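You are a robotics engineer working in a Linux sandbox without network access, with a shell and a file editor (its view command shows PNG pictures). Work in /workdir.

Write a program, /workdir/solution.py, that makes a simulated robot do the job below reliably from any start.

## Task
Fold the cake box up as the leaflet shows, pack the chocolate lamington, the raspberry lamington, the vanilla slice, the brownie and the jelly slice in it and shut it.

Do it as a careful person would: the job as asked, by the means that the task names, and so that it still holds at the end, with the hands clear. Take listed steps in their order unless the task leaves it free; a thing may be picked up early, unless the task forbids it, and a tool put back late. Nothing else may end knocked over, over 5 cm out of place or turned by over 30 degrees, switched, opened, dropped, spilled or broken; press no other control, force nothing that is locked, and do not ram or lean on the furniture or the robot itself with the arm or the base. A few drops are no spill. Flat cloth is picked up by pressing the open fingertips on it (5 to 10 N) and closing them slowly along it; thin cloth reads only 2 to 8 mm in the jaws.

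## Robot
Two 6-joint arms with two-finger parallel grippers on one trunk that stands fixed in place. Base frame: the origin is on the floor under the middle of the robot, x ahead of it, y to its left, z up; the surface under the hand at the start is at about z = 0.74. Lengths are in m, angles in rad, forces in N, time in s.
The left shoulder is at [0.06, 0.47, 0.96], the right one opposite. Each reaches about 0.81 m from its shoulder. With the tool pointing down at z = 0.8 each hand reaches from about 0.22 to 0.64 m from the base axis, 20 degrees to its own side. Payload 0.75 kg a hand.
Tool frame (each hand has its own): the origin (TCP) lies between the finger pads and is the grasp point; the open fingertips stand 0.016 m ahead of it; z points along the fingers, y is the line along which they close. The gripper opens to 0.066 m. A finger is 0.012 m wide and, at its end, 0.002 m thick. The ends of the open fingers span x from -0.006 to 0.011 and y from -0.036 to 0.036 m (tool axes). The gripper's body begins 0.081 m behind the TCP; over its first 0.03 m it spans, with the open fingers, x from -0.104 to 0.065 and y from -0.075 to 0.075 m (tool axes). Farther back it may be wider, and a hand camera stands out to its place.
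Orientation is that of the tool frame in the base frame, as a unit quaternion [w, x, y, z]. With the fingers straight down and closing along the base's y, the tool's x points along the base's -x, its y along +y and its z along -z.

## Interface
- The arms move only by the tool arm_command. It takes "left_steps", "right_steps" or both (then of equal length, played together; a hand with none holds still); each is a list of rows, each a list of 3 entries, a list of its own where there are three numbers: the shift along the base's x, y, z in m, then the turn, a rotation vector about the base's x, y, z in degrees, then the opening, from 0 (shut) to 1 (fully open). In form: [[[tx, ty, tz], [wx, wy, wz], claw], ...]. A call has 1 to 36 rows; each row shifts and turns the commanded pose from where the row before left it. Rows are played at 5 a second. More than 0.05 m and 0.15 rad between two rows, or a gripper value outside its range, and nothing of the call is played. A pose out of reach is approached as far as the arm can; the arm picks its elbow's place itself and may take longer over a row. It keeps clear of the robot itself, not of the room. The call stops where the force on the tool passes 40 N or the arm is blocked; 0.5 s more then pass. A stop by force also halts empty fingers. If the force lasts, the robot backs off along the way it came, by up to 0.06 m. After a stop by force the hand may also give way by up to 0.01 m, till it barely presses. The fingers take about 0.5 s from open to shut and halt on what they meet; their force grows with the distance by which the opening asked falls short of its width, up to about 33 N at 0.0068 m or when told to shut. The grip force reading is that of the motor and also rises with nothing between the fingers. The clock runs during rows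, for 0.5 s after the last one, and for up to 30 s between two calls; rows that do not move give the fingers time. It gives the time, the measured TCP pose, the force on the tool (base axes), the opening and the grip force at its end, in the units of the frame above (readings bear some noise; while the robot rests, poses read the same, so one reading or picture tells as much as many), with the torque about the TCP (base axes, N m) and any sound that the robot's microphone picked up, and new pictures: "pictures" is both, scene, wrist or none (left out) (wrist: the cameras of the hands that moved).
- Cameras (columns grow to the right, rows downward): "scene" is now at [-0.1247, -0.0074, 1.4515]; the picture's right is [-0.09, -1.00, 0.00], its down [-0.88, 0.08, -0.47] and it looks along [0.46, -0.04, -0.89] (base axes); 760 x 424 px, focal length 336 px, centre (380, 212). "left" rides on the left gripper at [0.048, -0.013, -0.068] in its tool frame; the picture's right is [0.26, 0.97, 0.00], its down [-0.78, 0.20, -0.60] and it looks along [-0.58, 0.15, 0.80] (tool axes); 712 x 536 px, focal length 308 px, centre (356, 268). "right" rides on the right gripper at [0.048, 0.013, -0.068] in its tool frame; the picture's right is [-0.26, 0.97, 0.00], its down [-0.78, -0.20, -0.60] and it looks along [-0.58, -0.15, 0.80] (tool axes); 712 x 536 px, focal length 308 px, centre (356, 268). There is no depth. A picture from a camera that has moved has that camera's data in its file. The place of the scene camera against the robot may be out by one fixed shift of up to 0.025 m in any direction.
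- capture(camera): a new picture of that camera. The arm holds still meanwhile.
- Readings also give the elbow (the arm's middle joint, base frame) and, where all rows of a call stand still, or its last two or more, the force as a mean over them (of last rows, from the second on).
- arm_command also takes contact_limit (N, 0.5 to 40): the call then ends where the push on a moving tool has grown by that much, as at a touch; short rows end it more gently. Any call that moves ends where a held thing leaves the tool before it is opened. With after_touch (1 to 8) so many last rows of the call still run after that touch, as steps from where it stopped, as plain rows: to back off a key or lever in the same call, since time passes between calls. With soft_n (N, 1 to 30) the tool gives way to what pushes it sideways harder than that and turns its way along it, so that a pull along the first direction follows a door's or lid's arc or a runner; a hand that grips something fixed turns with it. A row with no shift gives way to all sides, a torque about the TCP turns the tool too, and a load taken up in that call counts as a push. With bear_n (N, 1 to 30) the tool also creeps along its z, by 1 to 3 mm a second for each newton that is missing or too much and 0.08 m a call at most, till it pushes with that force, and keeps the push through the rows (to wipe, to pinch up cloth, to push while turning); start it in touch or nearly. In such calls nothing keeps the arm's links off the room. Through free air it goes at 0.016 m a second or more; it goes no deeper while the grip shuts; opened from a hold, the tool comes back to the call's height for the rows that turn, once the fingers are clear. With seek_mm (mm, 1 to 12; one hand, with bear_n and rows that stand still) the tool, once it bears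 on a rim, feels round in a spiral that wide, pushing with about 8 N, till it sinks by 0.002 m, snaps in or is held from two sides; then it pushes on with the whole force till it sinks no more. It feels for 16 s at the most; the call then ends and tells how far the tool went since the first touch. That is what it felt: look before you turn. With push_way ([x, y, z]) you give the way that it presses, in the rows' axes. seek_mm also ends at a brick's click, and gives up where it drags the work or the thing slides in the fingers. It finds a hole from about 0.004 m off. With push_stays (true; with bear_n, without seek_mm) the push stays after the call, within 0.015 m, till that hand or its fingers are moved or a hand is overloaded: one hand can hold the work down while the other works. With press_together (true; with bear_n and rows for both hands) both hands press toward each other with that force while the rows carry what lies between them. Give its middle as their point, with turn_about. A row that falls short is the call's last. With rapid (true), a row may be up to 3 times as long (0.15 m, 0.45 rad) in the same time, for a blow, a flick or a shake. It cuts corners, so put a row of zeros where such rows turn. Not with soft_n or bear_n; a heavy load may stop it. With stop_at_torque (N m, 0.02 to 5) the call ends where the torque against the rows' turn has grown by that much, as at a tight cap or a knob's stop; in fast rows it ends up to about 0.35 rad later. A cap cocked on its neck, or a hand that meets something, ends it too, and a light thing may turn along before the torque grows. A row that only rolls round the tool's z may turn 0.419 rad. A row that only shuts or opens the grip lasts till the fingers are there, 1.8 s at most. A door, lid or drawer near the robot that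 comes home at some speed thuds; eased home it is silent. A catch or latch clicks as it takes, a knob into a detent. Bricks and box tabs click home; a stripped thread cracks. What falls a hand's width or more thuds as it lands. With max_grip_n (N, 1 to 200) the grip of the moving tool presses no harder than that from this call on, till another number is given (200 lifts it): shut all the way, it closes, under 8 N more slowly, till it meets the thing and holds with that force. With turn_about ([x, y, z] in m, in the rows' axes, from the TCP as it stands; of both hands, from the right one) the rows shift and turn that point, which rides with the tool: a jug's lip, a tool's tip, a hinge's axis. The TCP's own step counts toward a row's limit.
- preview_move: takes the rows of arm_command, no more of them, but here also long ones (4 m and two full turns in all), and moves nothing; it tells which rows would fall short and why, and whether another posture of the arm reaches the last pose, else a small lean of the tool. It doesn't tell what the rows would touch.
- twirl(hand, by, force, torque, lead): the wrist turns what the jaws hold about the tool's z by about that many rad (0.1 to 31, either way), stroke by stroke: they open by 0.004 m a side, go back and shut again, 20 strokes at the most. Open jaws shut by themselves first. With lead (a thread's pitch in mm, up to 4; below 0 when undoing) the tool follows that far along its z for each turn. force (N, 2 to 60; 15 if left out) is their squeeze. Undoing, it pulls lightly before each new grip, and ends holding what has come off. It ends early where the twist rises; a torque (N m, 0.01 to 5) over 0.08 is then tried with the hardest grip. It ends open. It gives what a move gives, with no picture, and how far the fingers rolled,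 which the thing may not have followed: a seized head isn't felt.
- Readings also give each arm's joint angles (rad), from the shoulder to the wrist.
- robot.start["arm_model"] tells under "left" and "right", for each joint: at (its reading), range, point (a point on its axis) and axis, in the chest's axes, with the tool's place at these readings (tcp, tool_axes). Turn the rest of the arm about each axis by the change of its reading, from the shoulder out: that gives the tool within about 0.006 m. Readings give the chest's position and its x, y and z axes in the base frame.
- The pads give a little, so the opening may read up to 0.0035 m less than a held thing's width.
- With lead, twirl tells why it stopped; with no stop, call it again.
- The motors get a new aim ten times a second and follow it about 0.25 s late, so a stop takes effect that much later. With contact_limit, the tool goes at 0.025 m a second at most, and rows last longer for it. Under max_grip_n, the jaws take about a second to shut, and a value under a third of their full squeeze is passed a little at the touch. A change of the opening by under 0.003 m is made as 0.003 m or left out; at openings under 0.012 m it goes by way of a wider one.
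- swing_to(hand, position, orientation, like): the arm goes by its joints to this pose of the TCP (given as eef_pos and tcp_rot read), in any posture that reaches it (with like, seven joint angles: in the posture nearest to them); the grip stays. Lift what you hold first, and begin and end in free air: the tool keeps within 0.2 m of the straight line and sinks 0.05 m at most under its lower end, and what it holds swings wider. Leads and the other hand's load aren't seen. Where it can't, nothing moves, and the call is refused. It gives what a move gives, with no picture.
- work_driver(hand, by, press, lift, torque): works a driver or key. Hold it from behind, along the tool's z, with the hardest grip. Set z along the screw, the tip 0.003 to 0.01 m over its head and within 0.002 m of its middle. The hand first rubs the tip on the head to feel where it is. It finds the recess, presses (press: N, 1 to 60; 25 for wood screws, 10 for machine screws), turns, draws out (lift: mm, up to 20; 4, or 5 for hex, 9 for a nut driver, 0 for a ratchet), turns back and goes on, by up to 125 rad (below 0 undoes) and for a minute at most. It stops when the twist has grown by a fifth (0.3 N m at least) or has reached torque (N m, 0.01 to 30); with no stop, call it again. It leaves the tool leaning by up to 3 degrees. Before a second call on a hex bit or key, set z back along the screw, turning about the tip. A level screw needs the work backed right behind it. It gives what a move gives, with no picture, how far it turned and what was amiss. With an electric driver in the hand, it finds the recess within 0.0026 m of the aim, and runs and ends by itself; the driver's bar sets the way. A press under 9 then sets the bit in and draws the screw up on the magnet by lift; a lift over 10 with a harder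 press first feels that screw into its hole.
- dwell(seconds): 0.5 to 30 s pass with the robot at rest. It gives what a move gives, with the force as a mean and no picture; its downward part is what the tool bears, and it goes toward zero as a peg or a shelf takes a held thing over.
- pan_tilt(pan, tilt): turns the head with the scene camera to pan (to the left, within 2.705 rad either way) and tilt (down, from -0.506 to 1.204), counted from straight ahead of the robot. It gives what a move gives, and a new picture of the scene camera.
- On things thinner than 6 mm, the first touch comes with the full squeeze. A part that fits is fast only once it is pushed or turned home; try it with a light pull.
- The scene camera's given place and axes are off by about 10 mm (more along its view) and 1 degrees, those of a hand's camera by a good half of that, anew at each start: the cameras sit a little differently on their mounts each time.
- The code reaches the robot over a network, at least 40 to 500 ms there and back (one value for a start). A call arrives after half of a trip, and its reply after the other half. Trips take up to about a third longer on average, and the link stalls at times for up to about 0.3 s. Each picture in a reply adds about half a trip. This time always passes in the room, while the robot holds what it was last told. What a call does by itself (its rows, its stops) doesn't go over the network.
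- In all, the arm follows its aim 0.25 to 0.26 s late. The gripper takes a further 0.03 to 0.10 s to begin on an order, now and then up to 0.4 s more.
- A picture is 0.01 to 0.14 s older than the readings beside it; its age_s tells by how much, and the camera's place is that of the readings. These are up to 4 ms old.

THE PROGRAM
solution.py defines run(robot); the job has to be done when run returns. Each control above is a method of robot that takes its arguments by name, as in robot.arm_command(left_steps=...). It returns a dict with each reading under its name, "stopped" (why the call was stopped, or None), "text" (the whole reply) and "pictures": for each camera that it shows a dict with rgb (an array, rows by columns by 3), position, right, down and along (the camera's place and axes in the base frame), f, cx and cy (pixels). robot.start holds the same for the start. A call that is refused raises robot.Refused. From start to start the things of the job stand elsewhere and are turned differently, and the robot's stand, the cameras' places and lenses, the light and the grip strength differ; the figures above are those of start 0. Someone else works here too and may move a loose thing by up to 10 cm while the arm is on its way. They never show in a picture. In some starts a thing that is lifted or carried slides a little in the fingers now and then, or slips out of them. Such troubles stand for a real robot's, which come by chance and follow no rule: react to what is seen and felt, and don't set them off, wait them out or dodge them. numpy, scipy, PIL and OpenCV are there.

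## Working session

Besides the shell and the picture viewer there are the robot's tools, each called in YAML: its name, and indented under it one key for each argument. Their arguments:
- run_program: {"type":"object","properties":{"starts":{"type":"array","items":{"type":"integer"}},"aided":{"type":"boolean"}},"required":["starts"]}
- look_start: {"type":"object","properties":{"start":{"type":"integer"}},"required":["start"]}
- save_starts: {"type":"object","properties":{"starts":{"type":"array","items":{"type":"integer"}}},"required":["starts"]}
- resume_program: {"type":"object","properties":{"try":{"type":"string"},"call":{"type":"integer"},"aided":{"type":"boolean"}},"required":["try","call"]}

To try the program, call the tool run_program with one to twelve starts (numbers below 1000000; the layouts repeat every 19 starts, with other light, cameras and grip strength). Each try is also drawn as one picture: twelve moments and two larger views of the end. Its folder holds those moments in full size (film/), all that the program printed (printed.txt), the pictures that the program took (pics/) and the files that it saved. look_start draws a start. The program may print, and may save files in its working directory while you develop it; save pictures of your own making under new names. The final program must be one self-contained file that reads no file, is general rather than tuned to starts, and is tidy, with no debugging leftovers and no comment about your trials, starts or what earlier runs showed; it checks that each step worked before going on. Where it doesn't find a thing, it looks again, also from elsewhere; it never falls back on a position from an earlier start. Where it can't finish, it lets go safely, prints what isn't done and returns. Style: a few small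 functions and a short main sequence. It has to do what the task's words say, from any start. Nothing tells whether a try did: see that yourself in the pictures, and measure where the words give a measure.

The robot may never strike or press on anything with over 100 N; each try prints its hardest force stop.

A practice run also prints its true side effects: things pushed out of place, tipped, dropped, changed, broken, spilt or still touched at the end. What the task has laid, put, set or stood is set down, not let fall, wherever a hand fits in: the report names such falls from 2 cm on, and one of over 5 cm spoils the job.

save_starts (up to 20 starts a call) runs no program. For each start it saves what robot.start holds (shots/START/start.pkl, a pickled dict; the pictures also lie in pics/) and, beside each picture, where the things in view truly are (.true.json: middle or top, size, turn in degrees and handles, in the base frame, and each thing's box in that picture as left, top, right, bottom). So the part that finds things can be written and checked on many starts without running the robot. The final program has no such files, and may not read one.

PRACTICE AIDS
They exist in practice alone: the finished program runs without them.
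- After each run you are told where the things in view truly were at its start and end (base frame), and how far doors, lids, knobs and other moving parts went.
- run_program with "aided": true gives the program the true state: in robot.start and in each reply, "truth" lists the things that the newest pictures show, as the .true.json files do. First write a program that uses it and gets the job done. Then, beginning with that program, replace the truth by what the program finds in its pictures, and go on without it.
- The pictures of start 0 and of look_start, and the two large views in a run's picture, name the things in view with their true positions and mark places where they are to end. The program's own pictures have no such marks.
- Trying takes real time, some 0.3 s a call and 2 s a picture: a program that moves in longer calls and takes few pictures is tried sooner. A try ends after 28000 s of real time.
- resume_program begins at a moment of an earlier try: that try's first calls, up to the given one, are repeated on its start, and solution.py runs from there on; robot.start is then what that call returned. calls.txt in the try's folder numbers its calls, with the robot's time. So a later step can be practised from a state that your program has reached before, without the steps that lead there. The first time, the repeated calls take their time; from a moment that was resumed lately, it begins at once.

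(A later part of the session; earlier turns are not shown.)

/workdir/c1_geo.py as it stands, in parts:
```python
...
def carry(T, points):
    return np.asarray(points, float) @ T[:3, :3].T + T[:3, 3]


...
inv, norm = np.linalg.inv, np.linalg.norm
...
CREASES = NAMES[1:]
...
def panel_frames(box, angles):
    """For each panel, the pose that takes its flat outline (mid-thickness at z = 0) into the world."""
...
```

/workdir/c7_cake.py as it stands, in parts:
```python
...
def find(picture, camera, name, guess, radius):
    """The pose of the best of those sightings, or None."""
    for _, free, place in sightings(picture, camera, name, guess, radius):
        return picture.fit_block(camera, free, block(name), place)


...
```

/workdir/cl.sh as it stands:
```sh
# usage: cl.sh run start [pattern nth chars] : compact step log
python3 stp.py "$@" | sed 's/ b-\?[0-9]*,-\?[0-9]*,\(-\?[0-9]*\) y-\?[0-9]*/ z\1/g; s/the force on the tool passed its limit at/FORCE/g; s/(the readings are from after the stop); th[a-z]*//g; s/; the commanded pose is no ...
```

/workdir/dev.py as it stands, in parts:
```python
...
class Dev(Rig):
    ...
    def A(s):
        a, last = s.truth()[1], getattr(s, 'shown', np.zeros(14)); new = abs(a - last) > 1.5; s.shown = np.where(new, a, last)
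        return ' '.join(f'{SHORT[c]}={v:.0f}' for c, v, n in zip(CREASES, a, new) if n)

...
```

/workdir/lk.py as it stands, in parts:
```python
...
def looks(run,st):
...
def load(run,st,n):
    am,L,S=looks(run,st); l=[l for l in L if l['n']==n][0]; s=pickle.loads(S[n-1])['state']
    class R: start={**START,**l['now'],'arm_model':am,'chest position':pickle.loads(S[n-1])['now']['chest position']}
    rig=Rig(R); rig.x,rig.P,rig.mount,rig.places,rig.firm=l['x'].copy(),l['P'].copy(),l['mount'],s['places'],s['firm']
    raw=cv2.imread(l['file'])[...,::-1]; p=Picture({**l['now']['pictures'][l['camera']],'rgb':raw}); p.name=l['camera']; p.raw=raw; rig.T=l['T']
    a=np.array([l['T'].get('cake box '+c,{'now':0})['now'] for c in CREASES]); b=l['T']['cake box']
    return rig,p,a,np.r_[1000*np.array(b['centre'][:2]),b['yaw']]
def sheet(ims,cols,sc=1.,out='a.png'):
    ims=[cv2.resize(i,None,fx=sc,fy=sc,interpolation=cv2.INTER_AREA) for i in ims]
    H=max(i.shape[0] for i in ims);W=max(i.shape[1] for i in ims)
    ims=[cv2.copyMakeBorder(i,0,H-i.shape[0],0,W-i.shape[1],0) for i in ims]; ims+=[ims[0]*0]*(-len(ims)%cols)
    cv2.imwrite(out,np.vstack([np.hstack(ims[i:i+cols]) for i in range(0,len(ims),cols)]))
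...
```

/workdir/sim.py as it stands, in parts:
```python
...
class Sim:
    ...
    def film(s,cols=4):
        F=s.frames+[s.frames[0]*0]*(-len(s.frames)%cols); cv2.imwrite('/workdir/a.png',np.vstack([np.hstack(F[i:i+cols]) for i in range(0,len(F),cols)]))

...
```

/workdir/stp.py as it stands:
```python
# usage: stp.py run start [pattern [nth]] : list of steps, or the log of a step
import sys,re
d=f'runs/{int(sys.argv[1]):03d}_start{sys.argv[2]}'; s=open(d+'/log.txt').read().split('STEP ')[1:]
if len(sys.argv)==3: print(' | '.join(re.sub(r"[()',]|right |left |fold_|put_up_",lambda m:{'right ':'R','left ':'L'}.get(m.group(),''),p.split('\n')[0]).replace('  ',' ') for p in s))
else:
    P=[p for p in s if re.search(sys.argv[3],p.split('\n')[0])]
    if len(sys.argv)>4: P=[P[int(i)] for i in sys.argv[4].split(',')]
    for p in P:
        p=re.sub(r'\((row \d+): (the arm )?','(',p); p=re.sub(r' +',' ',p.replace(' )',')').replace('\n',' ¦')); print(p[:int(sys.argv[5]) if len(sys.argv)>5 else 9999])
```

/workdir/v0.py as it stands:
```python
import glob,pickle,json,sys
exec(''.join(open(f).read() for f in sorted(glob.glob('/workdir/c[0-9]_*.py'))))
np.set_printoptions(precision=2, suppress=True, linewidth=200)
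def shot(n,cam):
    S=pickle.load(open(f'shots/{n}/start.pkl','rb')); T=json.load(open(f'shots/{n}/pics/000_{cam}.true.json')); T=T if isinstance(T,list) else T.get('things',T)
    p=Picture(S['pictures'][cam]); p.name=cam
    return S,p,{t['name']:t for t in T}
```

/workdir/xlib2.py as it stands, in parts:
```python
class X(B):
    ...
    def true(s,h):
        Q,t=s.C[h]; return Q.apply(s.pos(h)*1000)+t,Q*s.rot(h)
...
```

```bash
cd /workdir && cat c8_shut.py; sh cl.sh 66 2 'make_ready' 0 1500;  sh cl.sh 66 6 'make_ready' 0 1500
```

```text
# ---------------------------------------------------------------- shutting the lid

LID = ('back wall', 'lid', 'lid flap')


def abreast(rig, point, lean):
    """Pose of the right hand in front of the box, with the upper corners of both fingertips side by side at this point."""
    return rig.box() @ shift(*point) @ turn(Z, 90) @ turn(Y, -lean) @ DOWN @ shift(4.8)


def on_lid(rig, panel, y, off, *angles):
    """A point on the outside of the lid or its flap, with the back wall, the lid and the flap at these angles."""
    frames = rig.bent(dict(zip(LID, angles)))
    return carry(inv(rig.box()) @ frames[panel], (0, y, -1.5 - off))


def astride(rig, wall, lid, y, off=0.):
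    """Waypoint with one left fingertip on the lid's back and, once that is low enough, the other behind the back wall."""
    tip = on_lid(rig, 'lid', y, off, wall, lid)
    reach = np.array([0, 98, 40]) - tip
    lean, jaws = min(38, -heading(reach[1:]) % 360), min(66, norm(reach))
    return rig.box() @ shift(*tip) @ turn(X, -lean) @ shift(y=jaws / 2 + 1) @ DOWN, jaws


def sweep(rig):
    """The left fingertip's way, for astride. It slides toward the hinge as it pushes, so that its friction holds the box down.

    A lid that has sprung open again is pushed next to its crease, which would otherwise give way before the back wall.
    """
    wall, lid = rig.angle('back wall'), rig.angle('lid')
    if lid > 25:
        return [(wall, lid, 200, 45), (wall, lid, 167, 15), (wall, lid, 165, 0), (90, min(lid + 6, 60), 165, 0), (90, 64, 207, 0)]
    return [(wall, lid, 375, 30), (wall, lid, 340, 22), (wall, lid, 324, 0), (max(wall, 55), lid + 2, 314, 0),
            (86, max(lid + 4, 10), 290, 0), (90, max(lid + 8, 25), 250, 0), (90, 46, 212, 0), (90, 64, 207, 0)]


def lower_lid(rig, lean):
    """Swings the lid most of the way down with the left hand, while the right keeps the box from sliding."""
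    rig.park('left')
    rig.travel('right', abreast(rig, (0, -150, 100), lean), height=100)
    rig.disturbed(6, 1.5)
    rig.look('scene')
    rig.look('right')
    rig.settle('right', abreast(rig, (0, -110, 42), lean), 66, 2)
    rig.move('right', (abreast(rig, (0, -99, 42), lean), 66))
    say('stop', lean, rig.st('right'), end='')
    above, *way = sweep(rig)
    rig.travel('left', *astride(rig, *above))
    rig.settle('left', *astride(rig, *way[0]), 2)
    for a, b in zip(way, way[1:]):
        if b == way[-1]:
            rig.move('right', (abreast(rig, (0, -140, 70), lean), 66))
        rig.move('left', *[astride(rig, *state) for state in np.linspace(a, b, 5)], mm=12)
        say(rig.st('left'), end='')


def follow(rig, **goals):
    """Moves the hands to a waypoint each, and makes up half of what they fall short on the next move."""
    rig.play({hand: rig.as_read(hand, [goal]) for hand, goal in goals.items()}, mm=5)
    for hand, goal in goals.items():
        error = gap(rig.tool(hand), goal[0])[:3]
        rig.trim[hand][:3] += .5 * error
        say(hand[0], *error.round().astype(int), end=' ')
    say(rig.st(max(goals))[1:], end=' ')


def poise_lid(rig, lean, lid=66):
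    """Holds the lid at this angle, as seen from the front. Gives by how much it lags behind the left fingertip."""
    rig.move('right', (abreast(rig, (0, -150, 115), lean), 66), mm=20)
    lag = 0.
    for _ in range(3):
        for _ in range(3):
            follow(rig, left=(*astride(rig, 90, lid + lag, 207), -4 * Z))
        rig.expect('back wall', 89.5, 1)
        rig.expect('lid', lid, 5)
        rig.expect('lid flap', rig.angle('lid flap'), 8)
        rig.disturbed(4, 1)
        rig.look('scene')
        rig.look('right')
        error = 90 + lid - rig.angle('back wall') - rig.angle('lid')
        lag = np.clip(lag + error, -10, 10)
        say(f'lag {lag:.1f}', end=' ')
        if abs(error) < 2:
            break
    return lag


def tuck_flap(rig, lean, lag):
    """The right fingertips bend the flap in and lead it down inside the front wall, while the left hand lowers the lid.

    Tells whether it is seen to be inside.
    """
    rest, ahead = rig.angle('lid flap'), rig.box()[:3, 1]
    for lid, flap, along, off in ((66, rest, 27, 25), (66, rest, 27, 8), (66, rest + 4, 27, 0), (66, 84, 27, 0), (67, 97, 27, 0),
                                  (68, 104, 27, 0), (71, 105, 27, 0), (74, 105, 26, 0), (77, 103, 24, 0), (80, 100, 21, 0),
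                                  (82, 97, 17, 0), (82, 92, 17, 10)):
        push = ahead * 2.2 * max(0, flap - rest) / along * (not off)
        follow(rig, left=(*astride(rig, 90, lid + lag, 207), -push - 4 * Z),
               right=(abreast(rig, on_lid(rig, 'lid flap', 333 + along, off, 90, lid, flap), lean), 66, push))
    rig.move('right', (abreast(rig, (0, -115, 80), lean), 66), (abreast(rig, (0, -150, 115), lean), 66))
    follow(rig, left=(*astride(rig, 90, 82 + lag, 207), -4 * Z))
    rig.expect('back wall', 89, 1)
    rig.judge(*[{'lid': 83, 'lid flap': flap} for flap in (92, 56, 40)], hand='right')
    return rig.angle('lid flap') > 76


def swing_shut(rig, lean):
    """Lowers the lid, tucks its flap in, and holds it down till its crease has eased."""
    lower_lid(rig, lean)
    ahead = rig.box()[:3, 1]
    for _ in range(4):
        lag = poise_lid(rig, lean)
        if tuck_flap(rig, lean, lag):
            for lid in (87, 90, 90):
                follow(rig, left=(*astride(rig, 90, lid + lag, 207), -5 * Z - 2 * ahead))
            rig.wait(30)
            break
    rig.move('left', *[(nudge(rig.tool('left'), np.r_[back * ahead + up * Z, 0, 0, 0]), 66) for back, up in ((20, 40), (110, 110))])
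    say(rig.st('left'), end='')


def press_lid(rig, lean):
    """Presses a lid whose flap is in down till it is level, and keeps it there till its crease has eased."""
    rig.park('left')
    rig.travel('right', abreast(rig, (0, -62, 110), lean))
    rig.settle('right', abreast(rig, (0, -62, 100), lean), 66, 2)
    for z in (66, 58, 55, 55):
        follow(rig, right=(abreast(rig, (0, -62, z + 9.6 * sin(lean)), lean), 66))
    rig.wait(30)
    rig.move('right', *[(abreast(rig, point, lean), 66) for point in ((0, -62, 80), (0, -150, 115))])
    say(rig.st('right'), end='')


def opening(rig):
    return 180 - rig.angle('back wall') - rig.angle('lid')


def shut(rig, lean):
    outcomes = [dict(zip(LID, angles)) for angles in ((89, 89, 90), (89, 81, 88), (88, 68, 62), (70, 55, 60), (53, 53, 60), (40, 30, 60))]
    if opening(rig) > 14:
        swing_shut(rig, lean)
        rig.judge(*outcomes, hand='right')
    if opening(rig) <= 14:
        press_lid(rig, lean)
        rig.judge(*outcomes, hand='right')


def shutting(rig):
    """What the two hands have to reach to shut the lid."""
    left = [astride(rig, *angles)[0] for angles in sweep(rig)[2::2] + [(90, 88, 207)]]
    return ('left', {0: left}), ('right', {lean: [abreast(rig, (0, y, 85), lean) for y in (-150, -55)] for lean in (45, 55)})


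def stretch(rig):
    """A cost for places of the box: how far the hands must stretch to take each cake straight to its slot."""
    def cost(place):
        far = [min(max(norm((p - arm.shoulder)[:2]) for p in (rig.places[name][:3, 3], carry(place, (*xy, 0))))
                   for arm in rig.arms.values()) for name, xy in SLOTS.items()]
        return np.clip(np.subtract(far, 640) / 15, 0, 5).sum() + max(0, 335 - place[0, 3]) / 3
    return cost
make_ready () 477 ¦ <479 s0.97 b7,9 y1 LW=100~106>arrange [411.5 327.4] -> [340. 120.] 8 [0, 45] 9 ¦ <481 s0.97 b8,9 y1 FL=56~60 LW=100~106> <482 l0.97 b7,9 y1 FL=56~61 LW=100~105>shove [489](45,-187,34 w2 g22 F-7,6,3 z-1 BW=20) <492 s0.98 b12,1 y1 BW=20~26 FL=56~61 LW=100~105> <493 l0.98 b11,2 y1 BW=20~25 FL=56~61 LW=100~105>arranged [ 2. 7.2 0. 0. -0. 0. ] ¦ ¦
make_ready () 491 ¦ <493 s0.98 b11,1 y-0 LW=100~106>arrange [416.7 328.1] -> [340. 120.] 8 [0, 45] 9 ¦ <495 s0.98 b11,1 y-0 LW=100~106> <496 l0.97 b11,2 y-0 LW=100~106>shove [502](45,-190,37 w2 g27 F-6,4,2 z0 RS=90 BW=22) <505 s0.97 b9,-3 y-1 LW=100~106> <506 l0.99 b9,-3 y-1 LW=100~106>arranged [ 2.7 7.6 0. -0. -0. -1.5] ¦ ¦
```

```bash
cd /workdir && sh cl.sh 66 1 'front|square|crease' 0,2,3,4,5 1500; echo;  sh cl.sh 66 13 'front|square|crease' 0,2,3,4 1500
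```

```text
put_in_ear ('right front ear',) 128 ¦arrange [408.3 386.7] -> [408.3 386.7] 4 [1] 10 ¦ <130 s0.95 b8,4 y1 RS=85~82 RFE=-2~6 LFE=-2~13 RBE=-6~-1> <131 l0.94 b7,4 y0 RFE=-2~5 LFE=-2~13 RBE=-6~-1>ear [140](60,-113,6 w65 g0 F6,1,22 z0 LS=83 RFE=6) [141](51,-111,7 w46 g0 F9,-2,12 z0 RS=83 RFE=46) [142](40,-99,10 w37 g0 F-8,8,24 z0 RS=82 RFE=102) [143](43,-89,14 w59 g0 F3,-0,13 z0 RS=76 RFE=130)judge 281:80 273:77 236:57 226:42 228:20 220:0 ¦ <147 s0.95 l0.97 b6,4 y1 RS=76~76 LS=83~84 RFE=78~80 LFE=-2~13 RBE=-6~-1> ¦
tip_over ('front wall', 87, 25) 166 ¦arrange [407. 384.2] -> [407. 384.2] 3 [0] 10 ¦ <168 s0.96 b7,4 y-0 RBE=-6~-2> <169 l0.94 b7,4 y-0 RBE=-6~-2>tip [173](-99,-84,45 w2 g33 F3,-1,6 z0 LS=86 LFE=81) [174](-100,-96,47 w2 g33 F-2,1,-1 z21 LS=88 FW=13 BW=-3)push 15 [176](-100,-92,45 w2 g33 F1,1,23 z15 FW=10) [177](-100,-109,44 w2 g33 F-2,10,23 z42 FW=26) [178](-100,-126,36 w2 g33 F-0,4,17 z73 LS=87 LFE=84 FW=50) [179](-101,-135,25 w2 g33 F1,1,15 z89 RFE=83 LFE=86 FW=68) [180](-103,-141,9 w2 g33 F-0,2,13 z96 LS=84 RFE=90 LFE=90 FW=90 BW=-1) [182](-99,-86,46 w2 g33 F-2,3,12 z9 LS=90 RFE=77 LFE=87 FW=50)judge 379:51 381:50 372:50 147:3 ¦ <186 s0.94 l0.97 b7,3 y1 RS=76~75 LS=84~85 RFE=77~76 LFE=82~81 RBE=-6~-2 FW=50~50> ¦
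square ('right side',) 186 ¦ <189 s0.95 b8,3 y1 RBE=-6~-2> <190 l0.99 b8,2 y1 RBE=-6~-2>judge 370:80 ¦ <199 s0.94 l0.99 b9,3 y0 RS=80~80 LS=84~86 RFE=79~78 LFE=82~80 RBE=-6~-3 FW=49~52> ¦
crease_top () 199 ¦arrange [388.5 388.6] -> [388.5 388.6] 4 [0] 10 ¦ <201 s0.93 b10,3 y0 LS=84~87 RBE=-6~-3 FW=49~53 IW=1~-3> <202 l0.99 b9,3 y0 FW=49~53 WT=1~-3 IW=1~-3>top [211](-0,-129,44 w3 g14 F-3,3,-1 z0 RS=80 LS=83 RFE=79 LFE=82) [212](-1,-132,44 w3 g15 F4,-3,-0 z-1 WT=12 IW=10) [213](-0,-132,45 w4 g14 F4,-2,2 z0 FW=48 WT=33 IW=14) [214](-0,-131,43 w3 g12 F2,-1,6 z0 RFE=78 FW=44 WT=66 IW=12) [216](-1,-130,50 w3 g12 F-6,2,1 z0 RFE=79 FW=53 WT=44 IW=2)judge 397:52,43,1 242:52,22,3 189:54,9,11 371:51,46,-1 ¦ <220 s0.92 l0.99 b8,3 y0 RS=79~79 LS=82~84 RFE=79~79 LFE=81~81 RBE=-6~-5 FW=52~52 WT=42~43> ¦
lock_front () 220 ¦arrange [385.3 385.4] -> [385.3 385.4] 5 [0] 10 ¦ <222 s0.91 b8,3 y0> <223 l1.00 b7,4 y0>lock [226](-0,-173,105 w66 g0 F-4,3,1 z0 WT=42) [232](1,-51,64 w66 g0 F-0,-2,5 z-1 LFE=104 FW=92 WT=62 IW=8) [233](1,-45,49 w62 g0 F-2,-1,11 z-1 RS=84 WT=57 IW=33) [234](0,-36,56 w59 g0 F4,-3,-3 z0 LFE=95 FW=90 WT=62 IW=21) [235](-1,-38,41 w60 g1 F-0,1,6 z-1 RS=87 LS=87 LFE=91 FW=87 WT=73 IW=33) [236](-2,-35,50 w59 g0 F1,-1,-2 z0 WT=68 IW=24) [237](-0,-39,40 w60 g1 F0,0,6 z-1 LFE=89 FW=85 WT=75 IW=34) [238](-3,-45,31 w53 g0 F2,0,5 z-1 RS=89 LS=89 FW=87 WT=88) [239](-3,-50,26 w44 g1 F1,1,5 z-1 WT=95 IW=37) [240](-3,-56,21 w34 g1 F0,1,6 z-1 WT=97 IW=48) [241](-0,-62,19 w21 g9 F1,3,15 z-1 FW=89 IW=63) [242](1,-68,19 w21 g33 F2,5,17 z-1) [243](1,-68,19 w21 g33 F2,5,18 z-1 IW=64) [245](1,-68,19 w19 g31 F-2,1,4 z0 WT=89 IW=74) [247](1,-68,20 w17 g23 F2,-2,1 z0 WT=80 IW=88) [249](1,-69,20 w9 g34 F-2,0,-0 z0 WT=72 IW=109) [250] heard: click, click ¦rock [250](1,-71,19 w11 g33 F0,4,19 z-1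 FW=90 WT=80 IW=100) [250](1,-71,19 w11 g33 F0,4,19 z-1)judge 499: ¦ <255 s0.92 l1.00 b7,4 y1 RFE=79~90 RBE=-6~-5> ¦

put_in_ear ('right front ear',) 277 ¦arrange [427.9 388.6] -> [427.9 388.6] -8 [1] 10 ¦ <279 s0.98 b4,1 y-1 RFE=-2~6 LFE=-3~18 LBE=-1~3> <280 l0.92 b4,1 y-1 RFE=-2~6 LFE=-3~18 LBE=-1~3>ear [287](60,-112,6 w64 g0 F7,2,20 z0 LS=84 RFE=7) [288](49,-111,7 w45 g0 F9,-1,10 z0 RFE=44) [289](39,-99,10 w37 g0 F-7,6,25 z0 RS=81 RFE=103) [290](41,-89,14 w59 g0 F-1,1,12 z0 RS=74 RFE=133)judge 333:80 335:78 291:60 269:38 259:22 251:0 ¦ <294 s0.99 l0.97 b4,1 y-1 RS=74~77 LS=84~83 RFE=79~78 LFE=-3~18> ¦
tip_over ('front wall', 87, 25) 311 ¦arrange [421.8 385.2] -> [421.8 385.2] -9 [0] 10 ¦ <313 s0.99 b6,2 y0> <314 l0.96 b6,2 y-0>tip [318](-98,-85,45 w2 g33 F4,1,6 z0 LS=86 LFE=80) [319](-99,-96,47 w2 g33 F-0,1,-2 z21 LS=89 FW=12 BW=-3)push 14 [321](-99,-91,45 w2 g33 F0,2,23 z12 FW=8) [322](-99,-113,45 w2 g33 F-5,9,24 z37 FW=23) [323](-100,-131,36 w2 g33 F-1,1,20 z71 LS=86 LFE=83 FW=48) [324](-101,-142,26 w2 g33 F-0,-2,14 z89 RFE=82 LFE=86 FW=67) [325](-104,-144,8 w2 g33 F-1,2,13 z99 LS=81 RFE=93 LFE=95 FW=91 BW=-1) [327](-97,-83,46 w2 g33 F-2,5,16 z10 LS=90 RFE=78 LFE=88 FW=49 BW=-3)judge 355:50 353:49 348:48 130:2 ¦ <331 s0.98 l0.96 b5,1 y-0 RS=74~75 LS=84~84 RFE=78~77 LFE=82~81 FW=50~50> ¦
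square ('right side',) 331 ¦ <333 s0.98 b6,1 y0> <334 l0.98 b5,1 y0 LID=0~-4>judge 416:84 ¦ <343 s0.98 l0.97 b4,2 y-0 RS=83~84 LS=84~84 RFE=81~79 LFE=82~81 FW=49~50 LID=0~-4> ¦
crease_top () 343 ¦arrange [410.7 392.8] -> [410.7 392.8] -8 [0] 10 ¦ <345 s0.97 b3,1 y-1 LID=0~-4> <346 l0.99 b5,1 y-1 BW=0~4 LID=0~-5>top [353](-0,-130,43 w2 g14 F2,-2,-0 z0 RS=83 LS=84 RFE=81 LFE=82 BW=0) [354](-1,-132,44 w3 g16 F6,-4,1 z0 FW=53 WT=12 IW=4) [355](0,-132,46 w4 g15 F5,-1,1 z0 RS=81 FW=56 WT=29 IW=9) [356](-0,-133,45 w4 g14 F3,-2,8 z0 FW=52 WT=61) [358](-2,-131,49 w3 g13 F-1,0,-4 z0 LS=81 FW=58 WT=41 IW=2)judge 256:51,41,3 171:49,21,3 192:53,3,4 264:48,51,2 ¦ <362 s0.98 l0.95 b3,2 y-1 RS=80~82 LS=81~82 RFE=80~85 LFE=80~86 FW=52~48 WT=39~51 BW=-0~4 LID=0~-5> ¦
```

```bash
cd /workdir && cat > w1.py <<'E'
from lk import *
ims=[]
for st,ns in ((1,(223,255,259,336)),(13,(365,480))):
    am,L,S=looks(66,st)
    for n in ns:
        l=min([l for l in L if l['camera']=='left'],key=lambda l:abs(l['n']-n)); im=cv2.imread(l['file'])[::-1,::-1].copy(); cv2.putText(im,f"{st} {l['n']}",(4,22),0,.7,(0,255,255),2); ims.append(im)
sheet(ims,3,.75)
E
python3 w1.py
```

```text
(no output)
```

View /workdir/a.png

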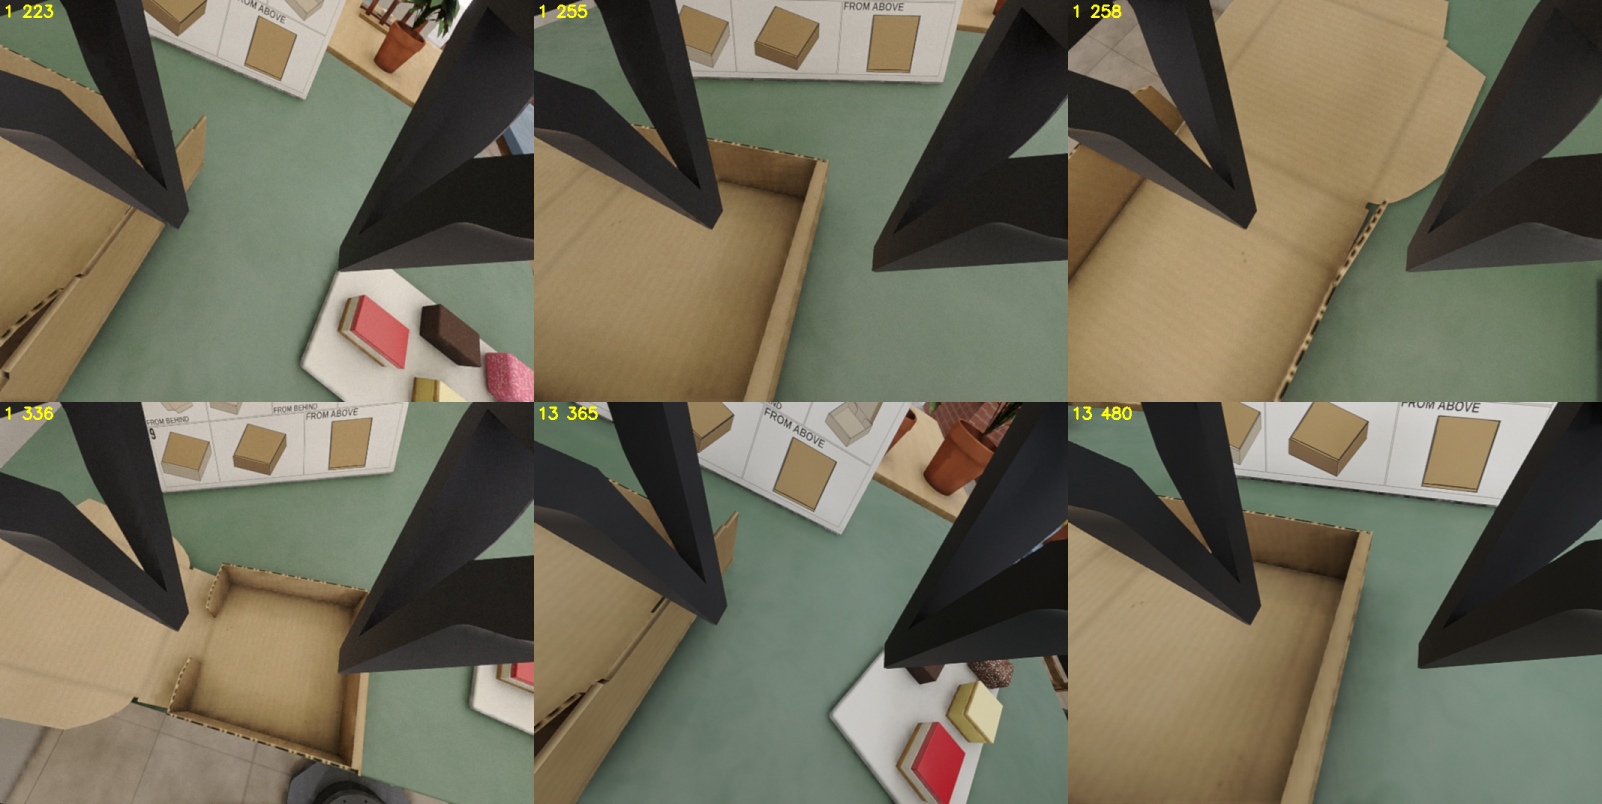

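```bash
cd /workdir && ls runs/066_start1/film/ && python3 -c "
import cv2,glob
for s in (1,13):
    i=cv2.imread(f'runs/066_start{s}/film.png'); print(i.shape)
a=[cv2.imread(f) for f in sorted(glob.glob('runs/066_start1/film/*'))]; print([x.shape for x in a])
"
```

```text
00_0s.png
01_35s.png
02_78s.png
03_175s.png
04_270s.png
05_403s.png
06_486s.png
07_576s.png
08_604s.png
09_695s.png
10_727s.png
11_754s.png
(1000, 1280, 3)
(1000, 1280, 3)
[(400, 640, 3), (400, 640, 3), (400, 640, 3), (400, 640, 3), (400, 640, 3), (400, 640, 3), (400, 640, 3), (400, 640, 3), (400, 640, 3), (400, 640, 3), (400, 640, 3), (400, 640, 3)]
```

View /workdir/runs/066_start1/film.png

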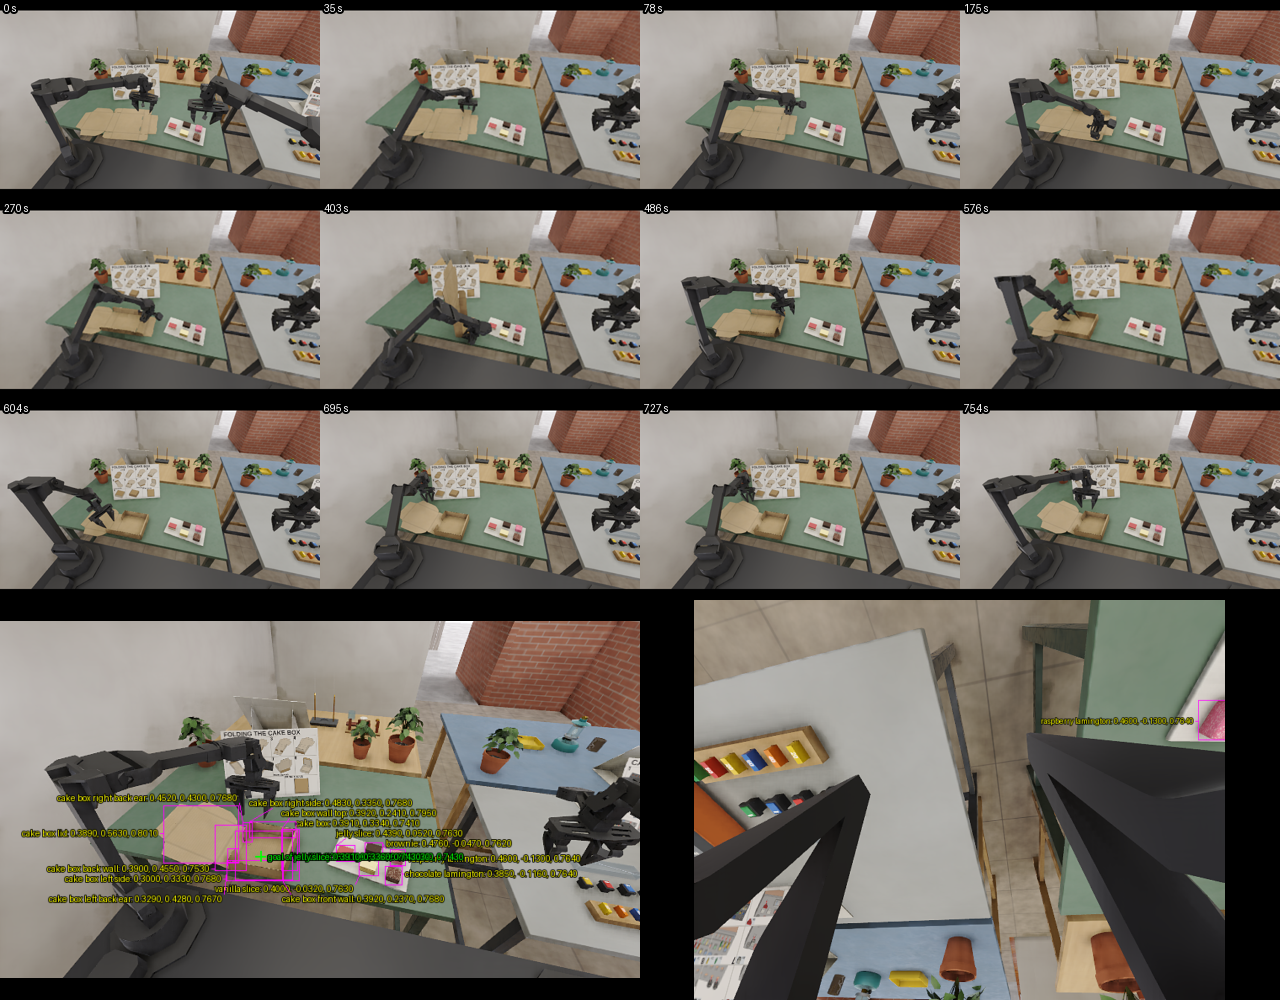

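```bash
cd /workdir && for s in 5 6 11 17 2 4 8 16; do echo "== $s"; python3 stp.py 66 $s lock_front 0 | sed 's/ b-\?[0-9]*,-\?[0-9]*,\(-\?[0-9]*\) y-\?[0-9]*/ z\1/g' | python3 -c "
import sys,re
s=sys.stdin.read(); i=s.find('lock ['); parts=re.findall(r'\[\d+\][^\[]*',s[i:]); out=[];last=None
for p in parts[9:]:
    n=p.split(']')[0]
    if n==last and 'heard' not in out[-1] and 'stopped' not in out[-1]: continue
    last=n; out.append(p)
print(''.join(out)[:1100])"; done
```

```text
== 5
[303](-3,-60,20 w34 g1 F1,1,5 z-1 WT=96 IW=48) [304] stopped in row 3 (left hand): the held thing left the tool; the commanded pose is now the measured one ¦ [305](-3,-66,18 w22 g6 F-5,1,14 z-1 IW=63) [306](1,-70,17 w22 g31 F0,4,22 z-1) [307](1,-70,17 w22 g30 F-1,5,20 z-1 IW=65) [309](-5,-77,12 w18 g20 F0,0,8 z-1 WT=77 IW=92) [311](-7,-78,10 w8 g24 F2,-2,3 z-1 FW=90 WT=73 IW=107) [312] heard: click, click ¦rock [312](-6,-79,9 w11 g31 F3,-2,9 z-1 WT=80 IW=100) 
== 6
[304](-1,-59,20 w32 g1 F2,-1,3 z-1 RS=90 LS=90 WT=96 IW=48) [305](0,-66,18 w22 g5 F3,-1,4 z-1 IW=63) [306](1,-70,18 w21 g27 F0,4,15 z-1) [307](1,-70,18 w21 g26 F-0,5,14 z-1 IW=65) [309](-2,-77,17 w21 g26 F2,-1,8 z-1 WT=90 IW=72) [311](-4,-77,16 w19 g24 F-1,-2,4 z0 WT=84 IW=81) [313](-4,-77,16 w16 g18 F-1,-0,4 z0 RS=88 LS=88 FW=89 WT=75 IW=95) [315](-5,-77,16 w8 g19 F-0,-1,2 z0 WT=72 IW=109)rock [316](-4,-78,15 w11 g25 F-2,-0,13 z-1 WT=79 IW=101) [318] heard: click, click ¦ [318](-2,-77,15 w11 g27 F0,-1,6 z0)judge 511: ¦ <323 s0.97 l1.00 b11,-1 y0 BW=-0~4 LID=0~-5> ¦

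== 11
[273](-3,-58,20 w34 g2 F1,1,4 z-1 IW=47) [274](-5,-68,17 w23 g3 F3,-1,5 z-1 IW=63) [275](-3,-73,16 w22 g24 F2,3,9 z-1) [276](-3,-73,16 w22 g24 F2,2,12 z-1 IW=65) [278](-6,-79,16 w21 g21 F-0,-0,4 z-1 WT=90 IW=72) [280](-6,-80,15 w20 g21 F1,-2,7 z-1 WT=84 IW=82) [282](-8,-80,15 w16 g17 F1,-2,5 z-1 WT=75 IW=96) [284](-8,-80,14 w9 g21 F3,-2,4 z-1 FW=90 WT=72 IW=108)rock [285](-8,-81,13 w11 g25 F0,0,10 z-1 WT=77 IW=103) [287](-7,-81,12 w11 g24 F1,-2,3 z0)rock [288](-8,-79,12 w8 g24 F-5,3,3 z4 BW=-2) [290] heard: click, click ¦ [290](-8,-78,11 w9 g24 F-4,3,1 z1 WT=80 IW=100)judge 584: ¦ <295 s0.98 l1.00 b-4,3 y1 LID=0~-4> ¦

== 17
[315](-4,-59,20 w34 g1 F1,0,4 z-1 RS=89 LS=89 IW=59) [316](-5,-66,16 w22 g2 F4,-2,1 z-1 WT=93 IW=68) [317](-5,-76,17 w19 g26 F5,-2,2 z-1 WT=84 IW=82) [318](-5,-76,17 w18 g25 F5,-1,0 z0) [320](-5,-76,17 w8 g30 F1,-1,1 z0 FW=90 WT=71 IW=109) [321] heard: click, click ¦rock [321](-4,-78,17 w10 g33 F4,-2,6 z0 WT=79 IW=101) 
== 2
[294](-4,-55,19 w33 g1 F4,-2,2 z-1 RS=90 LS=90 FW=88 WT=96 IW=49) [295](-4,-64,16 w22 g4 F4,-2,2 z-1 IW=63) [296](-3,-72,17 w22 g22 F3,0,7 z-1) [297](-3,-72,17 w22 g22 F3,0,6 z-1 IW=64) [299](-4,-76,17 w21 g21 F2,-2,3 z-1 WT=92 IW=70) [301](-5,-77,17 w20 g20 F4,-3,3 z-1 WT=88 IW=76) [303](-5,-78,17 w19 g20 F1,-2,1 z-1 WT=83 IW=83) [305](-5,-78,17 w14 g17 F1,-1,1 z0 RS=88 LS=88 WT=72 IW=100) [307](-5,-78,17 w9 g22 F2,-2,0 z0 FW=90 IW=108)rock [308](-5,-79,17 w11 g22 F4,-3,5 z-1 WT=78 IW=102) [310] heard: click, click ¦ [310](-5,-79,17 w11 g22 F2,-1,2 z0)judge 454: ¦ <315 s0.97 l1.00 b7,5 y1 LID=-0~-4> ¦

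== 4
[259](-4,-56,22 w32 g1 F0,1,5 z-1 IW=47) [260](-4,-63,18 w21 g8 F2,1,10 z-1 FW=89 IW=63) [261](-3,-71,18 w21 g31 F2,4,11 z-1) [262](-3,-71,18 w21 g31 F1,3,12 z-1 IW=65) [264](-7,-78,17 w20 g29 F-0,-1,6 z-1 WT=89 IW=74) [266](-8,-79,17 w8 g31 F-1,-0,3 z0 WT=72 IW=108)rock [267](-8,-81,16 w10 g31 F3,-2,11 z-1 FW=90 WT=77 IW=103) [269] heard: click, click ¦ [269](-8,-79,16 w11 g31 F3,-2,6 z0 WT=79 IW=101)judge 505: ¦ <274 s0.98 l0.99 b2,-6 y-0 LID=0~-4> ¦

== 8
[232](-4,-60,22 w34 g1 F-0,1,5 z-1 RS=89 LS=89 WT=92 IW=53) [233](-4,-67,18 w22 g5 F3,0,9 z-1 WT=95 IW=66) [234](-3,-72,17 w22 g27 F3,3,13 z-1 WT=93 IW=68) [235](-3,-72,17 w21 g27 F3,3,12 z-1) [237](-3,-73,18 w17 g22 F1,-0,2 z0 FW=89 WT=78 IW=90) [239](-3,-73,18 w8 g27 F-3,2,-0 z0 WT=72 IW=109) [240] heard: click, click ¦rock [240](-3,-76,17 w11 g27 F2,2,15 z-1 WT=80 IW=101) 
== 16
[298](-3,-56,22 w34 g1 F3,1,5 z-1 IW=58) [299](-2,-63,19 w20 g6 F1,2,9 z-1 WT=93 IW=69) [300](-1,-70,19 w19 g29 F2,4,14 z-1 WT=88 IW=75) [301](-1,-70,19 w19 g29 F2,3,14 z-1) [303](-6,-78,17 w9 g18 F-1,-0,4 z-1 FW=90 WT=72 IW=108)rock [304](-6,-80,16 w11 g31 F1,-1,11 z-1 WT=78 IW=103) [306](-7,-78,15 w11 g31 F1,-1,7 z0)rock [307](-8,-78,14 w8 g31 F-5,3,6 z5 WT=74 IW=106 BW=-3) [309](-8,-76,12 w8 g30 F-2,1,2 z3 WT=77 IW=103) [310] heard: click, click ¦rock [310](-7,-80,11 w14 g31 F4,-2,8 z0 WT=80 IW=100 BW=0) 
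```

```bash
cd /workdir; cat start0/pics/000_scene.true.json 2>/dev/null | head -5; python3 -c "
import json,glob
f=glob.glob('shots/10/*scene*.true.json')+glob.glob('shots/10/pics/*scene*.true.json')
d=json.load(open(f[0]))
for t in (d if isinstance(d,list) else d['things']):
    if 'inner' in t['name'] or t['name']=='cake box': print(t)
"
```

```text
--
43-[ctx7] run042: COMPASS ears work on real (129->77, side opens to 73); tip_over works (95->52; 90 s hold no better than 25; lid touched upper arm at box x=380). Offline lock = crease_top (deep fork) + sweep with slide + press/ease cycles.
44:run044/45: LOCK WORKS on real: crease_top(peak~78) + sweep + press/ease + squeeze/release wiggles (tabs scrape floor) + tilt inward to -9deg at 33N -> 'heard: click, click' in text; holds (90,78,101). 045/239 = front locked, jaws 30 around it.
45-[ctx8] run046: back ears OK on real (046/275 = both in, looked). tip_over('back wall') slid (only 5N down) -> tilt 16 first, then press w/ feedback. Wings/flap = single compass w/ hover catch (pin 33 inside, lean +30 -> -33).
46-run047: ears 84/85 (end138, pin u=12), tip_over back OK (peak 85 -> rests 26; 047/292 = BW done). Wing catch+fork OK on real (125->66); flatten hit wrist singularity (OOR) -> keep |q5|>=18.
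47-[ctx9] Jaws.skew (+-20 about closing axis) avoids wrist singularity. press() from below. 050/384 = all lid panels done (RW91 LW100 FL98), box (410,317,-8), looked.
{'name': 'cake box', 'centre': [0.409, 0.338, 0.741], 'size': [0.183, 0.193, 0.003], 'yaw': 4.0, 'tilt': 0, 'foot_top_z': [0.74, 0.743], 'box': [311, 115, 407, 187]}
{'name': 'cake box inner wall', 'centre': [0.423, 0.156, 0.741], 'handles': [[0.424, 0.138, 0.741]], 'moves': 'turns', 'axis': [-1.0, -0.08, 0.0], 'pivot': [0.421, 0.182, 0.741], 'now': -0.0, 'shut_open': [90.0, 0.0], 'box': [407, 141, 447, 199]}
```

```bash
cd /workdir && cat > w2.py <<'E'
from lk import *
def tab(run,st,a,b,step=1):
    S=pickle.load(open(f'runs/{run:03d}_start{st}/states.pkl','rb')); out=[]
    for n in range(a,b+1,step):
        if n not in S: continue
        s=pickle.loads(S[n]); T=s['T']; A=np.array([T.get('cake box '+c,{'now':0})['now'] for c in CREASES])
        p=carry(panel_frames(np.eye(4),A)['inner wall'],(50,-208.7,0))
        out.append(f"{n}:{A[6]:.1f}/{A[7]:.0f} y{p[1]:.1f} z{p[2]:.1f} w{1000*s['now']['left_width']:.0f}")
    print(st,' | '.join(out))
tab(66,13,383,394); tab(66,13,410,421); tab(66,13,437,447); tab(66,13,464,482)
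for st,n in ((5,312),(6,318),(11,290),(17,321),(2,310),(4,269),(8,240),(16,310),(1,250)): tab(66,st,n-(6 if st in(11,16) else 3),n)
E
python3 w2.py
```

```text
13 383:89.8/70 y-88.4 z4.8 w12 | 384:89.9/70 y-88.4 z4.8 w10 | 385:90.3/72 y-89.9 z4.5 w9 | 386:90.5/75 y-89.9 z4.1 w10 | 387:89.7/75 y-88.8 z4.2 w17 | 388:90.5/75 y-89.9 z4.0 w11 | 389:89.9/72 y-90.0 z4.4 w8 | 390:89.8/70 y-88.5 z4.8 w14 | 391:89.9/73 y-90.1 z4.3 w8 | 392:90.5/79 y-90.0 z3.6 w14 | 393:89.6/78 y-88.8 z3.8 w20 | 394:90.5/78 y-90.0 z3.7 w14
13 410:90.5/76 y-90.0 z4.0 w14 | 411:89.7/75 y-88.8 z4.1 w20 | 412:90.5/76 y-89.9 z4.0 w14 | 413:90.5/75 y-90.0 z4.1 w11 | 414:89.7/74 y-88.8 z4.2 w17 | 415:90.5/75 y-90.0 z4.1 w11 | 416:89.9/71 y-90.1 z4.6 w8 | 417:89.4/71 y-84.4 z5.0 w14 | 418:89.9/72 y-90.0 z4.4 w9 | 419:90.5/76 y-90.0 z3.9 w14 | 420:89.7/76 y-88.7 z4.1 w20 | 421:90.5/76 y-90.0 z4.0 w15
13 437:90.5/75 y-89.9 z4.1 w15 | 438:89.7/75 y-88.8 z4.2 w21 | 439:90.5/75 y-89.9 z4.0 w15 | 440:90.5/75 y-90.0 z4.1 w11 | 441:89.7/74 y-88.9 z4.3 w18 | 442:90.5/75 y-89.9 z4.1 w11 | 443:89.9/73 y-90.0 z4.4 w8 | 444:89.8/70 y-88.5 z4.8 w14 | 445:89.9/73 y-90.1 z4.3 w8 | 446:90.5/77 y-90.0 z3.8 w14 | 447:89.6/76 y-88.8 z4.0 w20
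13 464:90.5/74 y-89.9 z4.2 w14 | 465:89.7/74 y-88.8 z4.3 w21 | 466:90.5/74 y-89.9 z4.2 w15 | 467:90.5/74 y-89.9 z4.2 w11 | 468:89.7/73 y-88.8 z4.4 w17 | 469:90.5/74 y-89.9 z4.2 w11 | 470:89.9/72 y-90.0 z4.5 w8 | 471:89.8/70 y-88.5 z4.8 w14 | 472:89.8/73 y-90.1 z4.3 w8 | 473:90.5/76 y-90.0 z3.9 w14 | 474:89.9/73 y-90.0 z4.3 w8 | 475:89.8/70 y-88.4 z4.8 w66 | 476:89.8/70 y-88.4 z4.8 w66 | 477:89.8/70 y-88.4 z4.8 w66 | 478:89.8/70 y-88.4 z4.8 w66 | 479:89.8/70 y-88.4 z4.8 w66 | 480:89.8/70 y-88.4 z4.8 w66 | 481:89.8/70 y-88.4 z4.8 w66 | 482:89.8/70 y-88.4 z4.8 w66
5 309:89.3/77 y-79.5 z5.1 w18 | 310:88.6/78 y-74.6 z6.5 w24 | 311:89.9/73 y-90.0 z4.4 w8 | 312:90.5/80 y-90.0 z3.4 w11
6 315:90.1/72 y-90.0 z4.5 w8 | 316:90.5/79 y-90.0 z3.6 w11 | 317:89.6/79 y-88.7 z3.7 w17 | 318:90.5/80 y-90.0 z3.5 w11
11 284:90.1/72 y-90.0 z4.4 w9 | 285:90.5/77 y-90.0 z3.8 w11 | 286:89.6/78 y-88.8 z3.8 w17 | 287:90.5/78 y-89.9 z3.7 w11 | 288:89.7/78 y-90.0 z3.8 w8 | 289:89.6/78 y-88.8 z3.8 w14 | 290:89.6/80 y-90.0 z3.5 w9
17 318:88.9/83 y-76.8 z5.1 w18 | 319:88.6/82 y-73.3 z6.4 w23 | 320:90.2/71 y-89.9 z4.5 w8 | 321:90.5/79 y-90.0 z3.5 w10
2 307:90.2/72 y-89.9 z4.5 w9 | 308:90.5/78 y-90.0 z3.7 w11 | 309:89.6/79 y-88.8 z3.7 w17 | 310:90.5/80 y-90.0 z3.5 w11
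4 266:90.3/72 y-89.9 z4.4 w8 | 267:90.5/77 y-89.9 z3.8 w10 | 268:89.6/78 y-88.8 z3.8 w16 | 269:90.5/79 y-90.0 z3.5 w11
8 237:89.3/78 y-78.8 z5.1 w17 | 238:88.6/81 y-74.3 z6.2 w22 | 239:90.1/72 y-90.0 z4.5 w8 | 240:90.5/80 y-90.0 z3.5 w11
16 304:90.5/78 y-89.9 z3.8 w11 | 305:89.6/77 y-88.8 z3.9 w17 | 306:90.5/78 y-90.0 z3.7 w11 | 307:89.8/74 y-90.0 z4.3 w8 | 308:89.7/74 y-88.8 z4.3 w14 | 309:89.7/77 y-90.0 z3.9 w8 | 310:90.5/80 y-89.9 z3.4 w14
1 247:89.1/80 y-78.2 z5.1 w17 | 248:88.5/82 y-71.3 z7.2 w24 | 249:90.0/72 y-90.0 z4.5 w9 | 250:90.5/80 y-90.0 z3.4 w11
```

```bash
cd /workdir && cat > w3.py <<'E'
# usage: w3.py run start : jumps of the true places of things
import pickle,sys,numpy as np
S=pickle.load(open(f'runs/{int(sys.argv[1]):03d}_start{sys.argv[2]}/states.pkl','rb')); last={}; lo=int(sys.argv[3]) if len(sys.argv)>3 else 0
for n in sorted(S):
    T=pickle.loads(S[n])['T']
    for k,t in T.items():
        if 'yaw' in t and 'inside' not in k:
            p=np.r_[1000*np.array(t['centre'])-[0,0,740],t['yaw']]
            if k in last and n>=lo and np.linalg.norm((p-last[k])[:2])>12: print(f'{n}:{k[:9]}',p.round().astype(int),end=' ')
            if k not in last or np.linalg.norm((p-last[k])[:2])>12: last[k]=p
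print()
E
python3 w3.py 66 2 470; python3 w3.py 66 6 490; sed -n '572,586p' runs/066_start2/calls.txt | cut -c1-200
```

```text
471:cake box [410 339  29  -7] 489:cake box [352 131   1   9] 510:chocolate [318  81  79   8] 544:raspberry [386 101  91   9] 573:cake box [300 277   1   7] 573:chocolate [265 230  17   8] 573:raspberry [335 246  17   7] 573:vanilla s [344 157  62   9] 576:cake box [277 385   1   1] 576:chocolate [237 340  17   2] 576:raspberry [309 350  17   1] 576:vanilla s [294 259  58   1] 599:vanilla s [275 411  89   2] 630:brownie [ 345  -85   88 -156] 664:brownie [ 326  408   96 -178] 692:jelly sli [ 347  -83   91 -156] 
502:cake box [352 126   2   6] 526:chocolate [322  78  80   6] 551:raspberry [383  92  73   6] 582:cake box [321 221   1  10] 582:chocolate [293 176  17  10] 582:raspberry [355 190  17   9] 582:vanilla s [345 158  73   6] 585:vanilla s [319 212  65   6] 588:vanilla s [317 248  30   3] 
572 1210.2 s arm_command
573 1216.5 s arm_command
574 1216.9 s capture
575 1217.7 s capture
576 1220.6 s arm_command
577 1221.7 s arm_command
578 1222.8 s arm_command
579 1224.0 s arm_command
580 1226.7 s arm_command
581 1228.0 s arm_command
582 1228.4 s capture
583 1234.7 s arm_command
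584 1235.1 s capture
585 1242.2 s arm_command
586 1243.3 s arm_command
```

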